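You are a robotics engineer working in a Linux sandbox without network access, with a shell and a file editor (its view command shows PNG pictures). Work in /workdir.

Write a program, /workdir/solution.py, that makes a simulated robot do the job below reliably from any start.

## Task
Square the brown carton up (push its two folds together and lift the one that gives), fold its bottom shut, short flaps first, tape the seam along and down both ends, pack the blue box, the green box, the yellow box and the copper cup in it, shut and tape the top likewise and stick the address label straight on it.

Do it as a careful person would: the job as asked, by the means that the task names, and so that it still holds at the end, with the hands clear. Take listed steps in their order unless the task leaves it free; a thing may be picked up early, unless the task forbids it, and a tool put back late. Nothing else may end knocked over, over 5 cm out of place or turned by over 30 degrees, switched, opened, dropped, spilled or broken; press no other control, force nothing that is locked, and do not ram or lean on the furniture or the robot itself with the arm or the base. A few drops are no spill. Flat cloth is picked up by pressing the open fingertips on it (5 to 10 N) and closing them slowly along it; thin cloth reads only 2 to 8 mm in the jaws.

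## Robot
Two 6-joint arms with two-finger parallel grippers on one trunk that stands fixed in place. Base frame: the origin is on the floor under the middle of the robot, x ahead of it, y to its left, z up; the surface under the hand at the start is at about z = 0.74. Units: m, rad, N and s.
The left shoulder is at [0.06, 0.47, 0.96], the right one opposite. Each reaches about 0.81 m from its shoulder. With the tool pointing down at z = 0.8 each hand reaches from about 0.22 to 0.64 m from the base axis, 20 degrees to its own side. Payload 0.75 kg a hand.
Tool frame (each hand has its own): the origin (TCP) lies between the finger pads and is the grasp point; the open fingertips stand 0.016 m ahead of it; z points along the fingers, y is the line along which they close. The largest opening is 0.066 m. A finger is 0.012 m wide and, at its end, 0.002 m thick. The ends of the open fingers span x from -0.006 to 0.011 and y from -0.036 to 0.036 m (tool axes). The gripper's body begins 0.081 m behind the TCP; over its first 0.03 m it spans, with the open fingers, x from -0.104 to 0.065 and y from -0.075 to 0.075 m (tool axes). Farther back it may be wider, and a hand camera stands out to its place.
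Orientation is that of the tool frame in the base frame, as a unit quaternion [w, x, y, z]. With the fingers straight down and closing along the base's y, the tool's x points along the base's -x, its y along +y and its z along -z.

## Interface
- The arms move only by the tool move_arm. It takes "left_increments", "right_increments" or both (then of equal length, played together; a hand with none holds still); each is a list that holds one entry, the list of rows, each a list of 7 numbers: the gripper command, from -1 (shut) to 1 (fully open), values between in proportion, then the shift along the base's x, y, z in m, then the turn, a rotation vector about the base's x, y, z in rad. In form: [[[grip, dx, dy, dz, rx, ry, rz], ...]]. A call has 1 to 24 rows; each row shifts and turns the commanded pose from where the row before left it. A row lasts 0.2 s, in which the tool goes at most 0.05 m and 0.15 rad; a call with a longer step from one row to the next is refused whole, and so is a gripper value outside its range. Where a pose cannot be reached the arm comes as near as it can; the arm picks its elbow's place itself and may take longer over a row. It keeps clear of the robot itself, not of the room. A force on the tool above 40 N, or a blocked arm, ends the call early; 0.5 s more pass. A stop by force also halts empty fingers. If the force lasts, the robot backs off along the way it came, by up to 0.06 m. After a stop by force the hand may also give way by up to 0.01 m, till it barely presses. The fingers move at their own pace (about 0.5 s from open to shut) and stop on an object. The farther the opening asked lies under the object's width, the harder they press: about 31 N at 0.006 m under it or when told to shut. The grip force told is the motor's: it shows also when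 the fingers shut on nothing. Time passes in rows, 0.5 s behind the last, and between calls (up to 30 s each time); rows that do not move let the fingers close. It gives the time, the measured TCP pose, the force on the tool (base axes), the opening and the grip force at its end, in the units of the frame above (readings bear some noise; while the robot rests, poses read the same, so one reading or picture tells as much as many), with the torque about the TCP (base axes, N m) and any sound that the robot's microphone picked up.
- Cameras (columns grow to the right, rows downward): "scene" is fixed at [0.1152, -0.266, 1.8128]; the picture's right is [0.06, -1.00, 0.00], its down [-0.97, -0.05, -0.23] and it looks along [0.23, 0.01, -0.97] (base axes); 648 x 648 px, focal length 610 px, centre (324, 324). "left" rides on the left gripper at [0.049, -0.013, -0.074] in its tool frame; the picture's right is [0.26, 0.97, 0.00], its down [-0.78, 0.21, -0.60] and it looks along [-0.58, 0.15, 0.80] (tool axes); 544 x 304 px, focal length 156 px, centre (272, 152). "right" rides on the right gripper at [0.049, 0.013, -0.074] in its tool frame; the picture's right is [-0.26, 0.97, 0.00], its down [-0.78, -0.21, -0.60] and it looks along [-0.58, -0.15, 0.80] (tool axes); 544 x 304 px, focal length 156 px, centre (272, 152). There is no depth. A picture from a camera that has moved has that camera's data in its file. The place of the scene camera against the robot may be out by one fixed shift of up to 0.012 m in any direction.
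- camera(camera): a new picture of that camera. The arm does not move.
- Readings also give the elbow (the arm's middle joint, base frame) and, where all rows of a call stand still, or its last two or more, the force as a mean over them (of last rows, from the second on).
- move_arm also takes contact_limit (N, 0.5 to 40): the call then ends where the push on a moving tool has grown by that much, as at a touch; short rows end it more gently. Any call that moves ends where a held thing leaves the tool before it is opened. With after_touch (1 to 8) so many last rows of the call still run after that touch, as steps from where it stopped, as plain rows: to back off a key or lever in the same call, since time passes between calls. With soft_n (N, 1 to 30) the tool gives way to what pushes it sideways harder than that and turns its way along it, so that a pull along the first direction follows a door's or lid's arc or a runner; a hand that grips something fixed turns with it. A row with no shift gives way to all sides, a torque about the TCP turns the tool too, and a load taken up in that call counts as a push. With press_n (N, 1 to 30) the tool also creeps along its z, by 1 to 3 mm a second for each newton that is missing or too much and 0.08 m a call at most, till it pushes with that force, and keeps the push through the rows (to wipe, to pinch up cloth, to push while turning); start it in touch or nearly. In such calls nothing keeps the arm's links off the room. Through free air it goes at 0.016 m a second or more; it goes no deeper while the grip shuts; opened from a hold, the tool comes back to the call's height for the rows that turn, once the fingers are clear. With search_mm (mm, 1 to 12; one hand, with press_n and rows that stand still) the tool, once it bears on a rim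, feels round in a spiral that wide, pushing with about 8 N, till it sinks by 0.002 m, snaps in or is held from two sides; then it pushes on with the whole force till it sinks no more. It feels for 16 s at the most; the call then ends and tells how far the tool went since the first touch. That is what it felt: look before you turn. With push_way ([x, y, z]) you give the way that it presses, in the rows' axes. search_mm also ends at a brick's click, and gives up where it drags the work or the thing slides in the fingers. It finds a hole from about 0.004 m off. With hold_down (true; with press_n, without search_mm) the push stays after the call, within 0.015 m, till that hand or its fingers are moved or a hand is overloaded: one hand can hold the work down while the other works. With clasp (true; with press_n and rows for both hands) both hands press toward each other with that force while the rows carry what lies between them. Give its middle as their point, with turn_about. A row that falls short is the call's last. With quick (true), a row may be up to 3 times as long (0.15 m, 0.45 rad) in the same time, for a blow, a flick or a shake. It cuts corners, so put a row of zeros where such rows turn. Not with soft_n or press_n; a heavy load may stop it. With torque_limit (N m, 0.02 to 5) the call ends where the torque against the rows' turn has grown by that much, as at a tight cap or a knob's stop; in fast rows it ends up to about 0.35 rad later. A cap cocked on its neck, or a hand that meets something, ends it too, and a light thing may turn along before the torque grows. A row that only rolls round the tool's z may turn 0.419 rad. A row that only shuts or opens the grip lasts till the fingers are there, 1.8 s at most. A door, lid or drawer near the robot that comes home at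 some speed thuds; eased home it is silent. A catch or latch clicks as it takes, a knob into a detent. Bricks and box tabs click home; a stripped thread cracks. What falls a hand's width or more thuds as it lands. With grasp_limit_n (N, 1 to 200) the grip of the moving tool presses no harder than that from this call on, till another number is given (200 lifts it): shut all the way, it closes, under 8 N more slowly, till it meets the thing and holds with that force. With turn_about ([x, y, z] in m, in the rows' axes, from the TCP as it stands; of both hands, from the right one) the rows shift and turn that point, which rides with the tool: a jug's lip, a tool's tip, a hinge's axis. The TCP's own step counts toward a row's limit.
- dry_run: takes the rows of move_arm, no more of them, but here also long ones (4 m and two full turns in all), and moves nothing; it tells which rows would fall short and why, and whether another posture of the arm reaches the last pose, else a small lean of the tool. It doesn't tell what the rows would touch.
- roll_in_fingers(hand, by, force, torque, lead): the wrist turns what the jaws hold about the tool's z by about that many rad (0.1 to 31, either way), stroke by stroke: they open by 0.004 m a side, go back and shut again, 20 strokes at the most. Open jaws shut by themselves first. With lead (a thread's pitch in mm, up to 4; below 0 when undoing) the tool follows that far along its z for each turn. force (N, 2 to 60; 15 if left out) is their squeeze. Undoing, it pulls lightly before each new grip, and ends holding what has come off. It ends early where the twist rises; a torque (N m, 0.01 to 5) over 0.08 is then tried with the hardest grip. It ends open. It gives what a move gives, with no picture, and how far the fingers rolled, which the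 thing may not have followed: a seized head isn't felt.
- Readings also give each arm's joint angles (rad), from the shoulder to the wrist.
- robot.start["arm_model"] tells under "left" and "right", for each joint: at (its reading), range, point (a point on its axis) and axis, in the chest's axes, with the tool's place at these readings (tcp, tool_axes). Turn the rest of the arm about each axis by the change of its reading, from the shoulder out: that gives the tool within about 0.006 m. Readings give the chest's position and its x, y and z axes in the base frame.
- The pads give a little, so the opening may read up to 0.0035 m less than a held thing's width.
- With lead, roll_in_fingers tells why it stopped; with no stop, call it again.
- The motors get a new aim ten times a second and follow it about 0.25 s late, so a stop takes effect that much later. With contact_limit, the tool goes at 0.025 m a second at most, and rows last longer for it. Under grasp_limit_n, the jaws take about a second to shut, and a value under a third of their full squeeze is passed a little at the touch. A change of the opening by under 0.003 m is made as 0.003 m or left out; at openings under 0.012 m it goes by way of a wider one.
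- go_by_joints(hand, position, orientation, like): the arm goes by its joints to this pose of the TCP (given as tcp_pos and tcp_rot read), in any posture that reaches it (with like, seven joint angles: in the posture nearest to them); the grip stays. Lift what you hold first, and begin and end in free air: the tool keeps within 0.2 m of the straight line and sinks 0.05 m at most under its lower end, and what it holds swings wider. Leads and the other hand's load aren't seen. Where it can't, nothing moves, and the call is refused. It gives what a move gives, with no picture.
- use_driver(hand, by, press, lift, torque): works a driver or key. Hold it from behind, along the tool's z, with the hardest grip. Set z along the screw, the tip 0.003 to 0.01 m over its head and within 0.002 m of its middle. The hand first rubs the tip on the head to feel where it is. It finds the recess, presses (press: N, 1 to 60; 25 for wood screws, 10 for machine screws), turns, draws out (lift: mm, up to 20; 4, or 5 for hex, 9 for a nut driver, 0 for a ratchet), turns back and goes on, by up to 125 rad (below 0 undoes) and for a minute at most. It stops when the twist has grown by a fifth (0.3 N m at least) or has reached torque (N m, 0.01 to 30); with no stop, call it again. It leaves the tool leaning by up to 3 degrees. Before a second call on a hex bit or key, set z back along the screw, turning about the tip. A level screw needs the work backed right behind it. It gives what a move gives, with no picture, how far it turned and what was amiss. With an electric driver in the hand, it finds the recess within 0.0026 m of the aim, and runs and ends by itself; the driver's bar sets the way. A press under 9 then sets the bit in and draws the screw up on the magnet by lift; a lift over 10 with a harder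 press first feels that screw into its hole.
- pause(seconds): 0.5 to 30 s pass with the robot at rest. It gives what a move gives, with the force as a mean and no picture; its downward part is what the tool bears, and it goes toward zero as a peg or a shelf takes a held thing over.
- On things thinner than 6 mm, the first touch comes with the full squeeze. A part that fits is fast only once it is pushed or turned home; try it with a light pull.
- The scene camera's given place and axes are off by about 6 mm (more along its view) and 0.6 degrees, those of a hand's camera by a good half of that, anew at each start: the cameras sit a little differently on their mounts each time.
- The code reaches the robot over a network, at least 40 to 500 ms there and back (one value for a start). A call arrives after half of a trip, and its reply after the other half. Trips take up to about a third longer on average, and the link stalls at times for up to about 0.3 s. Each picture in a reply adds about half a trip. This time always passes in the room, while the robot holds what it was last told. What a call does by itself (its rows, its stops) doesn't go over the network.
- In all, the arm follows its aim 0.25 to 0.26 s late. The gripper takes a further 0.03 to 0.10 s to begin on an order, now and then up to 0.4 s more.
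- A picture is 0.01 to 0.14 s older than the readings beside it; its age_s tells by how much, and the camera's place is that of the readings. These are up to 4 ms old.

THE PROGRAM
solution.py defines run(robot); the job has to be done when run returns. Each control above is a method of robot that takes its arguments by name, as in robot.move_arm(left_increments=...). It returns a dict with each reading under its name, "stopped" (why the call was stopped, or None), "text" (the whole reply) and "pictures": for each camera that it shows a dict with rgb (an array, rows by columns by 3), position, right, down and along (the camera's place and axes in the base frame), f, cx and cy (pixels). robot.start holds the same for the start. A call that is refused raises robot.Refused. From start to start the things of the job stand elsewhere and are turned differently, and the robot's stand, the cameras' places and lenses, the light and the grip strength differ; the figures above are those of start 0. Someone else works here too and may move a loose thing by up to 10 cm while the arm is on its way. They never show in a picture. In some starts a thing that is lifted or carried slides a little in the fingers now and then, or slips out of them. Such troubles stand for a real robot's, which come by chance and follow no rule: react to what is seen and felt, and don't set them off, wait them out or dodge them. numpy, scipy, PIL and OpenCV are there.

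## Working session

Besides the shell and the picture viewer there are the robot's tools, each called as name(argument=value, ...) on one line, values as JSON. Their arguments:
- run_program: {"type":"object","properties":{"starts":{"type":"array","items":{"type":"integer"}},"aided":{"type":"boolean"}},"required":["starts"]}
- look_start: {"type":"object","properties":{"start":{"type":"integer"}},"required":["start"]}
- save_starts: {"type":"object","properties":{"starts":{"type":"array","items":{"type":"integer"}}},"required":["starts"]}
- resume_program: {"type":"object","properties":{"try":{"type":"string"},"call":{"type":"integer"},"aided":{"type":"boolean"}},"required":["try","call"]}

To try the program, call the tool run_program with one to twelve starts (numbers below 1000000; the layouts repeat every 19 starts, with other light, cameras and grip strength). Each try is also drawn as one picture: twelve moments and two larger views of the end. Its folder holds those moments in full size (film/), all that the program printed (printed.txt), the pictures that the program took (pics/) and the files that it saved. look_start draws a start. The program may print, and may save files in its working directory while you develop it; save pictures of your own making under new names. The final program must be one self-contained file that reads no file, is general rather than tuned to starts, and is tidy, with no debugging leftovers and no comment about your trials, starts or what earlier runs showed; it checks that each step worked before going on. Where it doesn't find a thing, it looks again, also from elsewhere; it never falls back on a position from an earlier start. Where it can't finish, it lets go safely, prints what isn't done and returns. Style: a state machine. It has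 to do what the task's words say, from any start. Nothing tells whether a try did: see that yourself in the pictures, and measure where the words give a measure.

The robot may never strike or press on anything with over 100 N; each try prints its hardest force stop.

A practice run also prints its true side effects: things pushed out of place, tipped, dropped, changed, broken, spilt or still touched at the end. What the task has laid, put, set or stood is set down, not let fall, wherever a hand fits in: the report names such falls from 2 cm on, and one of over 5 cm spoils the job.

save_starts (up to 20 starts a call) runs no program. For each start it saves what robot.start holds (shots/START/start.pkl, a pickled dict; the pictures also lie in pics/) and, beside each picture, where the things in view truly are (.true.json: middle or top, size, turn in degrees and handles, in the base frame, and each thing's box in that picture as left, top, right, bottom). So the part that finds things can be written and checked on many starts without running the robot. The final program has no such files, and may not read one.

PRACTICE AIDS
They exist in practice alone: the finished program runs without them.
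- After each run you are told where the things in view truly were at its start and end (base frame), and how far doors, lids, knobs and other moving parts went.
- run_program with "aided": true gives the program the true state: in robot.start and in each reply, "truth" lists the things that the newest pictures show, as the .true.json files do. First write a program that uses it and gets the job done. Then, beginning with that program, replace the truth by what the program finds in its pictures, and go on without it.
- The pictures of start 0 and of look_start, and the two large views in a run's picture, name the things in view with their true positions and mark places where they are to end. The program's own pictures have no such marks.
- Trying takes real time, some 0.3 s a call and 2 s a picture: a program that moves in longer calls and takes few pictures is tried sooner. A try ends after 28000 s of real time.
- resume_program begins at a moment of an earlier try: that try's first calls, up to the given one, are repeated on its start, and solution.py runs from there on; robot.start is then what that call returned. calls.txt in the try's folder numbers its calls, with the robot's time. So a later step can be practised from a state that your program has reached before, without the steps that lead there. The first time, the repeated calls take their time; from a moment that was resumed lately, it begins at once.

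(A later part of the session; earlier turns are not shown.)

run_program(starts=[58,59,61,63,64,65,73], aided=true)

```text
start 58: the program ran to its end; ended at 32 s after 21 calls; force stops 0; side effects: none; picture: runs/127_start58/film.png
truly, at the start (base frame, m): brown carton middle [0.391, -0.144, 0.742], turned -94.0 degrees; blue box middle [0.536, 0.044, 0.756], turned 167.0 degrees; brown carton inside top [0.346, -0.14, 0.818], turned -94.0 degrees; green box middle [0.357, 0.03, 0.754], turned -36.0 degrees; yellow box middle [0.37, 0.273, 0.752], turned 140.0 degrees; copper cup middle [0.389, 0.16, 0.761], turned -117.0 degrees; address label middle [0.531, 0.205, 0.815], turned -77.0 degrees; brown carton back wall middle [0.38, -0.293, 0.751], turned to 178.0 degrees (shut 90.0, open 0.0); brown carton back bottom flap middle [0.291, -0.286, 0.751], turned to 0.0 degrees (shut 90.0, open 0.0); brown carton left wall middle [0.393, -0.109, 0.748], turned to 2.0 degrees (shut 90.0, open 0.0); brown carton front bottom flap middle [0.302, -0.137, 0.742], turned to 0.0 degrees (shut 90.0, open 0.0); brown carton left bottom flap middle [0.309, -0.102, 0.748], turned to 0.0 degrees (shut 90.0, open 0.0); brown carton right wall middle [0.377, -0.328, 0.744], turned to 2.0 degrees (shut 90.0, open 0.0); brown carton back top flap middle [0.468, -0.3, 0.751], turned to 0.0 degrees (shut 90.0, open 0.0); brown carton right bottom flap middle [0.292, -0.322, 0.744], turned to -0.0 degrees (shut 90.0, open 0.0); brown carton front top flap middle [0.479, -0.15, 0.742], turned to 0.0 degrees (shut 90.0, open 0.0)
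truly, at the end (base frame, m): brown carton middle [0.391, -0.144, 0.742], turned -94.0 degrees; blue box middle [0.536, 0.044, 0.756], turned 167.0 degrees; brown carton inside top [0.346, -0.14, 0.818], turned -94.0 degrees; green box middle [0.357, 0.03, 0.754], turned -36.0 degrees; yellow box middle [0.37, 0.273, 0.752], turned 140.0 degrees; copper cup middle [0.389, 0.16, 0.761], turned -117.0 degrees; address label middle [0.531, 0.205, 0.815], turned -77.0 degrees
truly, parts that move: brown carton back wall turns from 90 (shut) to 0 (open) degrees: 178 at the start, 178 to 178 on the way, 178 at the end; brown carton back bottom flap turns from 90 (shut) to 0 (open) degrees: 0 at the start, 0 to 0 on the way, 0 at the end; brown carton left wall turns from 90 (shut) to 0 (open) degrees: 2 at the start, 2 to 2 on the way, 2 at the end; brown carton front bottom flap turns from 90 (shut) to 0 (open) degrees: 0 at the start, 0 to 0 on the way, 0 at the end; brown carton left bottom flap turns from 90 (shut) to 0 (open) degrees: 0 at the start, 0 to 0 on the way, 0 at the end; brown carton right wall turns from 90 (shut) to 0 (open) degrees: 2 at the start, 2 to 2 on the way, 2 at the end; brown carton back top flap turns from 90 (shut) to 0 (open) degrees: 0 at the start, 0 to 0 on the way, 0 at the end; brown carton right bottom flap turns from 90 (shut) to 0 (open) degrees: -0 at the start, -0 to -0 on the way, -0 at the end

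start 59: the program ran to its end; ended at 1452 s after 850 calls; force stops 0; side effects: spares carton back bottom is still touched; spares carton front bottom is still touched; picture: runs/127_start59/film.png
truly, at the start (base frame, m): brown carton middle [0.42, -0.125, 0.742], turned -90.0 degrees; blue box middle [0.539, 0.047, 0.756], turned -13.0 degrees; brown carton inside top [0.375, -0.125, 0.818], turned -90.0 degrees; green box middle [0.354, 0.036, 0.754], turned -15.0 degrees; yellow box middle [0.414, 0.164, 0.752], turned -107.0 degrees; copper cup middle [0.351, 0.262, 0.761], turned -135.0 degrees; address label middle [0.52, 0.185, 0.815], turned -90.0 degrees; brown carton left bottom flap middle [0.335, -0.09, 0.748], turned to 0.0 degrees (shut 90.0, open 0.0); brown carton front bottom flap middle [0.331, -0.125, 0.742], turned to 0.0 degrees (shut 90.0, open 0.0); brown carton left wall middle [0.42, -0.09, 0.748], turned to 2.0 degrees (shut 90.0, open 0.0); brown carton back bottom flap middle [0.331, -0.275, 0.751], turned to 0.0 degrees (shut 90.0, open 0.0); brown carton left top flap middle [0.505, -0.09, 0.748], turned to 0.0 degrees (shut 90.0, open 0.0); brown carton back wall middle [0.42, -0.275, 0.751], turned to 178.0 degrees (shut 90.0, open 0.0); brown carton front top flap middle [0.509, -0.125, 0.742], turned to 0.0 degrees (shut 90.0, open 0.0); label feeder middle [0.546, 0.185, 0.777], turned -90.0 degrees; brown carton back top flap middle [0.509, -0.275, 0.751], turned to 0.0 degrees (shut 90.0, open 0.0)
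truly, at the end (base frame, m): brown carton middle [0.305, -0.31, 0.866], turned -45.0 degrees; blue box middle [0.31, 0.351, 0.756], turned -150.0 degrees; brown carton inside top [0.359, -0.255, 0.911], turned -45.0 degrees; green box middle [0.312, 0.162, 0.754], turned 180.0 degrees; yellow box middle [0.414, 0.164, 0.752], turned -107.0 degrees; copper cup middle [0.351, 0.262, 0.761], turned -135.0 degrees; address label middle [0.52, 0.185, 0.815], turned -90.0 degrees; brown carton left bottom flap middle [0.307, -0.203, 0.913], turned to 90.0 degrees (shut 90.0, open 0.0); brown carton back bottom flap middle [0.387, -0.228, 0.917], turned to 90.3 degrees (shut 90.0, open 0.0); brown carton front bottom flap middle [0.332, -0.282, 0.917], turned to 90.2 degrees (shut 90.0, open 0.0); brown carton left wall middle [0.28, -0.176, 0.866], turned to 89.8 degrees (shut 90.0, open 0.0); brown carton back wall middle [0.414, -0.201, 0.866], turned to 90.2 degrees (shut 90.0, open 0.0); brown carton right bottom flap middle [0.412, -0.307, 0.913], turned to 90.0 degrees (shut 90.0, open 0.0); brown carton left top flap middle [0.28, -0.176, 0.781], turned to 0.0 degrees (shut 90.0, open 0.0); brown carton back top flap middle [0.413, -0.201, 0.778], turned to 1.2 degrees (shut 90.0, open 0.0); brown carton front top flap middle [0.306, -0.309, 0.778], turned to 1.1 degrees (shut 90.0, open 0.0)
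truly, parts that move: brown carton left bottom flap turns from 90 (shut) to 0 (open) degrees: 0 at the start, 0 to 150.6 on the way, 90 at the end; brown carton front bottom flap turns from 90 (shut) to 0 (open) degrees: 0 at the start, -1.6 to 90.4 on the way, 90.2 at the end; brown carton left wall turns from 90 (shut) to 0 (open) degrees: 2 at the start, 2 to 135 on the way, 89.8 at the end; brown carton back bottom flap turns from 90 (shut) to 0 (open) degrees: 0 at the start, -8.6 to 90.4 on the way, 90.3 at the end; brown carton left top flap turns from 90 (shut) to 0 (open) degrees: 0 at the start, 0 to 0 on the way, 0 at the end; brown carton back wall turns from 90 (shut) to 0 (open) degrees: 178 at the start, 45 to 178 on the way, 90.2 at the end; brown carton front top flap turns from 90 (shut) to 0 (open) degrees: 0 at the start, -1.4 to 9.3 on the way, 1.1 at the end; brown carton back top flap turns from 90 (shut) to 0 (open) degrees: 0 at the start, 0 to 5.7 on the way, 1.2 at the end

start 61: the program ran to its end; ended at 929 s after 545 calls; force stops 2, the hardest at 40 N; side effects: spares carton back bottom is still touched; spares carton front bottom is still touched; spares tape gun is still touched; picture: runs/127_start61/film.png
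truly, at the start (base frame, m): brown carton middle [0.329, -0.165, 0.742], turned -85.0 degrees; blue box middle [0.546, -0.085, 0.756], turned -82.0 degrees; brown carton inside top [0.285, -0.169, 0.818], turned -85.0 degrees; green box middle [0.438, 0.057, 0.754], turned 76.0 degrees; yellow box middle [0.325, 0.272, 0.752], turned 68.0 degrees; copper cup middle [0.283, 0.028, 0.761], turned -85.0 degrees; address label middle [0.563, 0.154, 0.815], turned -69.0 degrees; brown carton back top flap middle [0.43, -0.307, 0.751], turned to 0.0 degrees (shut 90.0, open 0.0); red tape gun middle [0.419, -0.48, 0.769], turned 0.0 degrees; brown carton back wall middle [0.342, -0.315, 0.751], turned to 178.0 degrees (shut 90.0, open 0.0); brown carton front top flap middle [0.418, -0.158, 0.742], turned to 0.0 degrees (shut 90.0, open 0.0); brown carton back bottom flap middle [0.253, -0.322, 0.751], turned to 0.0 degrees (shut 90.0, open 0.0); brown carton left top flap middle [0.411, -0.123, 0.748], turned to 0.0 degrees (shut 90.0, open 0.0); brown carton left wall middle [0.326, -0.13, 0.748], turned to 2.0 degrees (shut 90.0, open 0.0); leaflet middle [0.745, -0.157, 0.873], turned -84.0 degrees; brown carton front bottom flap middle [0.241, -0.173, 0.742], turned to 0.0 degrees (shut 90.0, open 0.0)
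truly, at the end (base frame, m): brown carton middle [0.299, -0.247, 0.866], turned -41.0 degrees; blue box middle [0.271, 0.156, 0.756], turned -60.0 degrees; brown carton inside top [0.349, -0.189, 0.911], turned -41.0 degrees; green box middle [0.438, 0.057, 0.754], turned 76.0 degrees; yellow box middle [0.325, 0.272, 0.752], turned 68.0 degrees; copper cup middle [0.419, 0.275, 0.761], turned -94.0 degrees; address label middle [0.563, 0.154, 0.815], turned -69.0 degrees; brown carton left bottom flap middle [0.295, -0.143, 0.913], turned to 90.0 degrees (shut 90.0, open 0.0); brown carton front bottom flap middle [0.324, -0.218, 0.917], turned to 90.3 degrees (shut 90.0, open 0.0); brown carton left wall middle [0.267, -0.117, 0.866], turned to 88.1 degrees (shut 90.0, open 0.0); brown carton back bottom flap middle [0.378, -0.163, 0.917], turned to 90.3 degrees (shut 90.0, open 0.0); red tape gun middle [0.419, -0.475, 0.769], turned 2.0 degrees; brown carton back wall middle [0.404, -0.135, 0.866], turned to 91.9 degrees (shut 90.0, open 0.0); brown carton right bottom flap middle [0.407, -0.239, 0.913], turned to 90.0 degrees (shut 90.0, open 0.0); brown carton left top flap middle [0.267, -0.117, 0.781], turned to 0.0 degrees (shut 90.0, open 0.0); brown carton front top flap middle [0.299, -0.247, 0.778], turned to -0.1 degrees (shut 90.0, open 0.0)
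truly, parts that move: brown carton back top flap turns from 90 (shut) to 0 (open) degrees: 0 at the start, -0.3 to 4.5 on the way, 2.7 at the end; brown carton back wall turns from 90 (shut) to 0 (open) degrees: 178 at the start, 45 to 178 on the way, 91.9 at the end; brown carton front top flap turns from 90 (shut) to 0 (open) degrees: 0 at the start, -2.7 to 7.6 on the way, -0.1 at the end; brown carton back bottom flap turns from 90 (shut) to 0 (open) degrees: 0 at the start, -5.1 to 90.3 on the way, 90.3 at the end; brown carton left top flap turns from 90 (shut) to 0 (open) degrees: 0 at the start, 0 to 0 on the way, 0 at the end; brown carton left wall turns from 90 (shut) to 0 (open) degrees: 2 at the start, 2 to 135 on the way, 88.1 at the end; brown carton front bottom flap turns from 90 (shut) to 0 (open) degrees: 0 at the start, -1.9 to 90.3 on the way, 90.3 at the end; brown carton left bottom flap turns from 90 (shut) to 0 (open) degrees: 0 at the start, 0 to 150.7 on the way, 90 at the end

start 63: the program ran to its end; ended at 770 s after 326 calls; force stops 0; side effects: none; picture: runs/127_start63/film.png
truly, at the start (base frame, m): brown carton middle [0.404, -0.076, 0.742], turned -85.0 degrees; blue box middle [0.508, 0.161, 0.756], turned -2.0 degrees; brown carton inside top [0.359, -0.08, 0.818], turned -85.0 degrees; green box middle [0.279, 0.096, 0.754], turned -139.0 degrees; yellow box middle [0.394, 0.172, 0.752], turned 152.0 degrees; copper cup middle [0.222, 0.193, 0.761], turned -90.0 degrees; address label middle [0.4, 0.306, 0.815], turned -93.0 degrees; brown carton left bottom flap middle [0.316, -0.048, 0.748], turned to 0.0 degrees (shut 90.0, open 0.0); brown carton front bottom flap middle [0.315, -0.084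, 0.742], turned to 0.0 degrees (shut 90.0, open 0.0); brown carton left wall middle [0.401, -0.041, 0.748], turned to 2.0 degrees (shut 90.0, open 0.0); brown carton back bottom flap middle [0.328, -0.233, 0.751], turned to 0.0 degrees (shut 90.0, open 0.0); brown carton back wall middle [0.416, -0.225, 0.751], turned to 178.0 degrees (shut 90.0, open 0.0); brown carton left top flap middle [0.486, -0.034, 0.748], turned to 0.0 degrees (shut 90.0, open 0.0); brown carton front top flap middle [0.492, -0.069, 0.742], turned to 0.0 degrees (shut 90.0, open 0.0); label feeder middle [0.426, 0.305, 0.777], turned -93.0 degrees; brown carton back top flap middle [0.505, -0.218, 0.751], turned to 0.0 degrees (shut 90.0, open 0.0)
truly, at the end (base frame, m): brown carton middle [0.432, 0.003, 0.742], turned -160.0 degrees; blue box middle [0.544, 0.274, 0.756], turned 19.0 degrees; brown carton inside top [0.417, 0.045, 0.818], turned -160.0 degrees; green box middle [0.543, 0.324, 0.754], turned -160.0 degrees; yellow box middle [0.293, 0.277, 0.752], turned -1.0 degrees; copper cup middle [0.222, 0.193, 0.761], turned -90.0 degrees; address label middle [0.404, 0.324, 0.815], turned -101.0 degrees; red tape gun middle [0.375, -0.423, 0.769], turned 1.0 degrees
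truly, parts that move: brown carton left bottom flap turns from 90 (shut) to 0 (open) degrees: 0 at the start, 0 to 0.9 on the way, 0.3 at the end; brown carton front bottom flap turns from 90 (shut) to 0 (open) degrees: 0 at the start, -0.1 to 0.1 on the way, 0 at the end; brown carton left wall turns from 90 (shut) to 0 (open) degrees: 2 at the start, 2 to 78.6 on the way, 2.3 at the end; brown carton back bottom flap turns from 90 (shut) to 0 (open) degrees: 0 at the start, 0 to 0 on the way, 0 at the end; brown carton back wall turns from 90 (shut) to 0 (open) degrees: 178 at the start, 101.5 to 178 on the way, 177.7 at the end; brown carton left top flap turns from 90 (shut) to 0 (open) degrees: 0 at the start, -0.8 to 0.1 on the way, 0.1 at the end; brown carton front top flap turns from 90 (shut) to 0 (open) degrees: 0 at the start, 0 to 1.1 on the way, 0.3 at the end; brown carton back top flap turns from 90 (shut) to 0 (open) degrees: 0 at the start, 0 to 0.4 on the way, 0.4 at the end

start 64: the program ran to its end; ended at 1041 s after 621 calls; force stops 5, the hardest at 40 N; side effects: none; picture: runs/127_start64/film.png
truly, at the start (base frame, m): brown carton middle [0.378, -0.188, 0.742], turned -98.0 degrees; blue box middle [0.615, -0.047, 0.756], turned -94.0 degrees; brown carton inside top [0.334, -0.182, 0.818], turned -98.0 degrees; green box middle [0.524, 0.226, 0.754], turned 71.0 degrees; yellow box middle [0.277, 0.112, 0.752], turned -110.0 degrees; copper cup middle [0.335, 0.193, 0.761], turned 165.0 degrees; address label middle [0.414, 0.024, 0.815], turned -56.0 degrees; label feeder middle [0.435, 0.039, 0.777], turned -56.0 degrees; brown carton left bottom flap middle [0.299, -0.141, 0.748], turned to 0.0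 degrees (shut 90.0, open 0.0); brown carton left wall middle [0.384, -0.153, 0.748], turned to 2.0 degrees (shut 90.0, open 0.0); brown carton front bottom flap middle [0.291, -0.175, 0.742], turned to 0.0 degrees (shut 90.0, open 0.0); brown carton left top flap middle [0.468, -0.165, 0.748], turned to 0.0 degrees (shut 90.0, open 0.0); brown carton back bottom flap middle [0.269, -0.324, 0.751], turned to 0.0 degrees (shut 90.0, open 0.0); brown carton front top flap middle [0.466, -0.201, 0.742], turned to 0.0 degrees (shut 90.0, open 0.0); brown carton back wall middle [0.357, -0.336, 0.751], turned to 178.0 degrees (shut 90.0, open 0.0); brown carton back top flap middle [0.445, -0.349, 0.751], turned to 0.0 degrees (shut 90.0, open 0.0)
truly, at the end (base frame, m): brown carton middle [0.327, -0.223, 0.866], turned -9.0 degrees; blue box middle [0.337, 0.281, 0.756], turned -180.0 degrees; brown carton inside top [0.339, -0.147, 0.911], turned -9.0 degrees; green box middle [0.524, 0.226, 0.754], turned 71.0 degrees; yellow box middle [0.277, 0.112, 0.752], turned -110.0 degrees; copper cup middle [0.335, 0.193, 0.761], turned 165.0 degrees; address label middle [0.414, 0.025, 0.815], turned -57.0 degrees; brown carton front bottom flap middle [0.327, -0.223, 0.955], turned to -0.2 degrees (shut 90.0, open 0.0); red tape gun middle [0.445, -0.554, 0.769], turned -18.0 degrees
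truly, parts that move: brown carton left bottom flap turns from 90 (shut) to 0 (open) degrees: 0 at the start, 0 to 4.6 on the way, 1.4 at the end; brown carton left wall turns from 90 (shut) to 0 (open) degrees: 2 at the start, 2 to 135 on the way, 65 at the end; brown carton front bottom flap turns from 90 (shut) to 0 (open) degrees: 0 at the start, -2 to 1.3 on the way, -0.2 at the end; brown carton left top flap turns from 90 (shut) to 0 (open) degrees: 0 at the start, 0 to 0 on the way, -0 at the end; brown carton back bottom flap turns from 90 (shut) to 0 (open) degrees: 0 at the start, -6.4 to 0 on the way, -1.3 at the end; brown carton front top flap turns from 90 (shut) to 0 (open) degrees: 0 at the start, -0.4 to 1.9 on the way, -0.4 at the end; brown carton back wall turns from 90 (shut) to 0 (open) degrees: 178 at the start, 45 to 178 on the way, 115 at the end; brown carton back top flap turns from 90 (shut) to 0 (open) degrees: 0 at the start, 0 to 0.9 on the way, 0.9 at the end

start 65: the program ran to its end; ended at 979 s after 608 calls; force stops 0; side effects: spares tape gun is still touched; picture: runs/127_start65/film.png
truly, at the start (base frame, m): brown carton middle [0.37, -0.125, 0.742], turned -90.0 degrees; blue box middle [0.53, 0.05, 0.756], turned -163.0 degrees; brown carton inside top [0.325, -0.125, 0.818], turned -90.0 degrees; green box middle [0.344, 0.05, 0.754], turned -70.0 degrees; yellow box middle [0.251, 0.037, 0.752], turned 107.0 degrees; copper cup middle [0.315, 0.197, 0.761], turned -57.0 degrees; address label middle [0.47, 0.185, 0.815], turned -90.0 degrees; brown carton back wall middle [0.37, -0.275, 0.751], turned to 178.0 degrees (shut 90.0, open 0.0); brown carton left wall middle [0.37, -0.09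, 0.748], turned to 2.0 degrees (shut 90.0, open 0.0); brown carton back top flap middle [0.459, -0.275, 0.751], turned to 0.0 degrees (shut 90.0, open 0.0); brown carton front top flap middle [0.459, -0.125, 0.742], turned to 0.0 degrees (shut 90.0, open 0.0); brown carton left top flap middle [0.455, -0.09, 0.748], turned to 0.0 degrees (shut 90.0, open 0.0); brown carton back bottom flap middle [0.281, -0.275, 0.751], turned to 0.0 degrees (shut 90.0, open 0.0); brown carton front bottom flap middle [0.281, -0.125, 0.742], turned to 0.0 degrees (shut 90.0, open 0.0); brown carton left bottom flap middle [0.285, -0.09, 0.748], turned to 0.0 degrees (shut 90.0, open 0.0); label feeder middle [0.496, 0.185, 0.777], turned -90.0 degrees
truly, at the end (base frame, m): brown carton middle [0.286, -0.247, 0.866], turned -34.0 degrees; blue box middle [0.265, 0.305, 0.756], turned 70.0 degrees; brown carton inside top [0.329, -0.184, 0.911], turned -34.0 degrees; green box middle [0.362, 0.281, 0.754], turned -29.0 degrees; yellow box middle [0.413, 0.352, 0.752], turned 150.0 degrees; copper cup middle [0.315, 0.197, 0.761], turned -57.0 degrees; address label middle [0.47, 0.185, 0.815], turned -90.0 degrees; red tape gun middle [0.41, -0.511, 0.963], turned 4.0 degrees; brown carton right bottom flap middle [0.394, -0.226, 0.913], turned to 89.9 degrees (shut 90.0, open 0.0); brown carton right wall middle [0.424, -0.249, 0.866], turned to 87.6 degrees (shut 90.0, open 0.0); brown carton front bottom flap middle [0.308, -0.216, 0.917], turned to 90.2 degrees (shut 90.0, open 0.0); brown carton right top flap middle [0.424, -0.249, 0.782], turned to -0.0 degrees (shut 90.0, open 0.0); brown carton back bottom flap middle [0.356, -0.156, 0.917], turned to 90.1 degrees (shut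 90.0, open 0.0); brown carton left bottom flap middle [0.27, -0.145, 0.913], turned to 89.9 degrees (shut 90.0, open 0.0)
truly, parts that move: brown carton back wall turns from 90 (shut) to 0 (open) degrees: 178 at the start, 45 to 178 on the way, 92.4 at the end; brown carton left wall turns from 90 (shut) to 0 (open) degrees: 2 at the start, 2 to 135 on the way, 87.6 at the end; brown carton back top flap turns from 90 (shut) to 0 (open) degrees: 0 at the start, -0.1 to 2.8 on the way, -0.1 at the end; brown carton front top flap turns from 90 (shut) to 0 (open) degrees: 0 at the start, -1.8 to 6.9 on the way, 2.7 at the end; brown carton left top flap turns from 90 (shut) to 0 (open) degrees: 0 at the start, 0 to 0 on the way, 0 at the end; brown carton back bottom flap turns from 90 (shut) to 0 (open) degrees: 0 at the start, -9 to 90.3 on the way, 90.1 at the end; brown carton front bottom flap turns from 90 (shut) to 0 (open) degrees: 0 at the start, -1.3 to 90.4 on the way, 90.2 at the end; brown carton left bottom flap turns from 90 (shut) to 0 (open) degrees: 0 at the start, 0 to 151.2 on the way, 89.9 at the end

start 73: the program ran to its end; ended at 1299 s after 767 calls; force stops 0; side effects: spares tape gun on the floor; spares carton back bottom is still touched; spares carton front bottom is still touched; picture: runs/127_start73/film.png
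truly, at the start (base frame, m): blue box middle [0.597, -0.031, 0.756], turned -68.0 degrees; brown carton inside top [0.491, -0.229, 0.818], turned -99.0 degrees; green box middle [0.387, 0.153, 0.754], turned 134.0 degrees; yellow box middle [0.431, -0.036, 0.752], turned -155.0 degrees; copper cup middle [0.341, 0.011, 0.761], turned -29.0 degrees; address label middle [0.577, 0.134, 0.815], turned -88.0 degrees; brown carton back bottom flap middle [0.425, -0.371, 0.751], turned to 0.0 degrees (shut 90.0, open 0.0); brown carton back wall middle [0.513, -0.384, 0.751], turned to 178.0 degrees (shut 90.0, open 0.0); brown carton right bottom flap middle [0.424, -0.406, 0.744], turned to -0.0 degrees (shut 90.0, open 0.0); brown carton right wall middle [0.508, -0.419, 0.744], turned to 2.0 degrees (shut 90.0, open 0.0); brown carton back top flap middle [0.601, -0.397, 0.751], turned to 0.0 degrees (shut 90.0, open 0.0); brown carton front bottom flap middle [0.448, -0.222, 0.742], turned to 0.0 degrees (shut 90.0, open 0.0); brown carton right top flap middle [0.592, -0.431, 0.744], turned to -0.0 degrees (shut 90.0, open 0.0); brown carton left bottom flap middle [0.457, -0.188, 0.748], turned to 0.0 degrees (shut 90.0, open 0.0); brown carton left wall middle [0.541, -0.201, 0.748], turned to 2.0 degrees (shut 90.0, open 0.0); label feeder middle [0.603, 0.135, 0.777], turned -88.0 degrees
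truly, at the end (base frame, m): brown carton middle [0.323, -0.273, 0.866], turned -40.0 degrees; blue box middle [0.553, 0.281, 0.756], turned -180.0 degrees; brown carton inside top [0.373, -0.214, 0.911], turned -40.0 degrees; green box middle [0.386, 0.19, 0.754], turned 154.0 degrees; yellow box middle [0.434, 0.234, 0.752], turned -59.0 degrees; copper cup middle [0.337, 0.281, 0.761], turned -36.0 degrees; address label middle [0.595, 0.183, 0.815], turned -99.0 degrees; brown carton left bottom flap middle [0.318, -0.169, 0.913], turned to 90.0 degrees (shut 90.0, open 0.0); brown carton left wall middle [0.29, -0.143, 0.866], turned to 87.8 degrees (shut 90.0, open 0.0); brown carton front bottom flap middle [0.348, -0.244, 0.917], turned to 90.3 degrees (shut 90.0, open 0.0); brown carton back bottom flap middle [0.402, -0.189, 0.917], turned to 90.3 degrees (shut 90.0, open 0.0); brown carton back wall middle [0.427, -0.16, 0.866], turned to 92.2 degrees (shut 90.0, open 0.0); brown carton right bottom flap middle [0.432, -0.263, 0.913], turned to 90.0 degrees (shut 90.0, open 0.0); brown carton left top flap middle [0.29, -0.143, 0.781], turned to 0.2 degrees (shut 90.0, open 0.0); brown carton front top flap middle [0.324, -0.272, 0.778], turned to 1.9 degrees (shut 90.0, open 0.0); brown carton right wall middle [0.46, -0.289, 0.866], turned to 87.8 degrees (shut 90.0, open 0.0)
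truly, parts that move: brown carton back bottom flap turns from 90 (shut) to 0 (open) degrees: 0 at the start, -6.7 to 90.3 on the way, 90.3 at the end; brown carton back wall turns from 90 (shut) to 0 (open) degrees: 178 at the start, 45 to 178 on the way, 92.2 at the end; brown carton right bottom flap turns from 90 (shut) to 0 (open) degrees: -0 at the start, -0 to 151 on the way, 90 at the end; brown carton right wall turns from 90 (shut) to 0 (open) degrees: 2 at the start, 2 to 135 on the way, 87.8 at the end; brown carton back top flap turns from 90 (shut) to 0 (open) degrees: 0 at the start, -0.5 to 2.7 on the way, 2.7 at the end; brown carton front bottom flap turns from 90 (shut) to 0 (open) degrees: 0 at the start, -1.8 to 90.3 on the way, 90.3 at the end; brown carton right top flap turns from 90 (shut) to 0 (open) degrees: -0 at the start, -0 to -0 on the way, -0 at the end; brown carton left bottom flap turns from 90 (shut) to 0 (open) degrees: 0 at the start, -0.2 to 151 on the way, 90 at the end
```

```bash
cd /workdir; tools/sm 7 | cut -c1-260
```

```text
== 127_start58
survey:0 
  SETBACK 7 the carton is not to be seen ['survey', 'survey']
survey:10 
  SETBACK 11 the carton is not to be seen ['survey', 'survey']
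survey:14 
  SETBACK 15 the carton is not to be seen ['survey', 'survey']
survey:18 
  SETBACK 19 the carton is not to be seen ['survey', 'survey']
20 END survey 
real 33 s
== 127_start59
survey:0 square:88 fold_short:242 
  ! 319 move_arm stopped in row 1 (left hand): the arm was blocked (hand on something outside); the command []
fold_long:325 fetch_gun:415 tape:430 
  SETBACK 485 the tape does not run ['tape', 'along_the_top', 'roll']
tape:489 
  SETBACK 526 the tape does not run ['tape', 'along_the_top', 'roll']
tape:530 return_gun:601 check_tape:634 fold_long:652 fetch_gun:666 tape:679 
  SETBACK 714 the tape does not take ['tape', 'up_the_wall']
tape:717 return_gun:782 check_tape:815 fold_long:833 
  SETBACK 848 a long flap has sprung up ['fold_long', 'fold_long_flaps']
849 END fold_long cart(1,1;0) labe(4,-1;-0) tape(-0,-1;1) gree(4,-4;0) yell(4,-0;-1) blue(6,-1;0) copp(4,-0;-33) leaf(2,-2;0)
real 1040 s
== 127_start61
survey:0 square:99 
  ! 215 move_arm stopped in row 3 (left hand): the force on the tool passed its limit at 40 N (the readings []
  SETBACK 215 a move was stopped ['square', 'g', 'raise_walls', 'go']
  ! 219 move_arm stopped in row 4 (left hand): the force on the tool passed its limit at 40 N (the readings []
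square:223 fold_short:280 
  ! 347 move_arm stopped in row 1 (right hand): the arm was blocked (hand on something outside); the comman []
fold_long:353 fetch_gun:447 
  SETBACK 458 the tape gun is not between the fingers ['fetch_gun', 'take_gun']
check_flaps:467 fold_long:474 fetch_gun:489 
  SETBACK 500 the tape gun is not between the fingers ['fetch_gun', 'take_gun']
check_flaps:509 fold_long:516 fetch_gun:531 
  SETBACK 543 the tape gun is not between the fingers ['fetch_gun', 'take_gun']
544 END fetch_gun cart(-7,3;0) labe(-4,4;-0) tape(-2,0;-0) gree(-4,3;1) yell(-6,4;0) blue(-3,2;0) copp(-7,3;-86) leaf(-1,5;0)
real 601 s
== 127_start63
survey:0 square:88 
  SETBACK 291 there is no room to square the carton ['square']
square:294 
  SETBACK 316 there is no room to square the carton ['square']
square:319 
  SETBACK 320 there is no room to square the carton ['square']
square:323 
  SETBACK 324 there is no room to square the carton ['square']
325 END square cart(-1,2;0) labe(1,17;-8) tape(4,3;1) gree(-4,10;-1) yell(-1,1;1) blue(-2,5;1) copp(-1,2;-76) leaf(-7,11;3)
real 1216 s
== 127_start64
survey:0 square:99 
  ! 203 move_arm stopped in row 3 (left hand): the force on the tool passed its limit at 40 N (the readings []
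  SETBACK 203 a move was stopped ['square', 'g', 'raise_walls', 'go']
  ! 207 move_arm stopped in row 4 (left hand): the force on the tool passed its limit at 40 N (the readings []
square:211 
  ! 312 move_arm stopped in row 3 (left hand): the force on the tool passed its limit at 40 N (the readings []
  SETBACK 312 a move was stopped ['square', 'g', 'raise_walls', 'go']
square:321 
  ! 424 move_arm stopped in row 2 (left hand): the force on the tool passed its limit at 40 N (the readings []
  SETBACK 424 a move was stopped ['square', 'g', 'raise_walls', 'go']
  ! 428 move_arm stopped in row 4 (left hand): the force on the tool passed its limit at 40 N (the readings []
square:432 fold_short:509 fold_long:612 
  SETBACK 619 the carton is not to be seen ['fold_long', 'refresh', 'refresh']
620 END fold_long cart(-50,18;-44) labe(2,-4;0) tape(-3,-5;-0) gree(5,-3;-1) yell(3,-2;-0) blue(3,-3;0) copp(3,-4;26) leaf(1,-12;-3)
real 764 s
== 127_start65
survey:0 square:95 fold_short:276 fold_long:356 fetch_gun:450 tape:464 
  SETBACK 527 the tape is not cut ['tape', 'cut']
tape:531 
  SETBACK 561 the tape does not take ['tape', 'up_the_wall']
tape:565 
  SETBACK 592 the tape does not take ['tape', 'up_the_wall']
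  ! 599 move_arm  ['right hand out of reach, approached as far as the arm can: row 4 (row 4: the arm is stretched; short by 0.007 m and 0.0 rad)']
return_gun:599 
  SETBACK 606 the tape gun is not seen in the hand ['return_gun', 'lay_gun', 'watch', 'watch_gun']
607 END return_gun cart(40,-39;-1) labe(-0,-6;-1) gree(2,-3;-1) yell(-1,-2;0) blue(0,0;-1) copp(-0,-4;58) leaf(-1,-11;-3)
real 681 s
== 127_start73
survey:0 square:91 
  SETBACK 427 the folds do not give ['square', 'g', 'raise_walls', 'crack_open']
square:436 fold_short:502 
  refused 507 go_by_joints it found no way there; nothing moved
fold_short:540 
  ! 574 move_arm stopped in row 1 (right hand): the arm was blocked (hand on something outside); the comman []
fold_long:580 fetch_gun:673 tape:687 
  ! 691 move_arm stopped in row 16 (right hand): the held thing left the tool; the commanded pose is now th []
    691 ['heard: thud, thud']
  SETBACK 691 a move was stopped ['tape', 'set_swing', 'go']
check_flaps:699 fold_long:706 fetch_gun:721 
  SETBACK 727 the tape gun is not where it was ['fetch_gun', 'take_gun']
check_flaps:736 fold_long:743 fetch_gun:758 
  SETBACK 764 the tape gun is not where it was ['fetch_gun', 'take_gun']
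765 END fetch_gun cart(-1,-2;-1) labe(1,-2;-1) tape(148,-68;44) gree(1,1;1) yell(2,-4;-1) blue(3,-3;0) copp(3,-3;36) leaf(-1,-9;-1)
real 997 s
```

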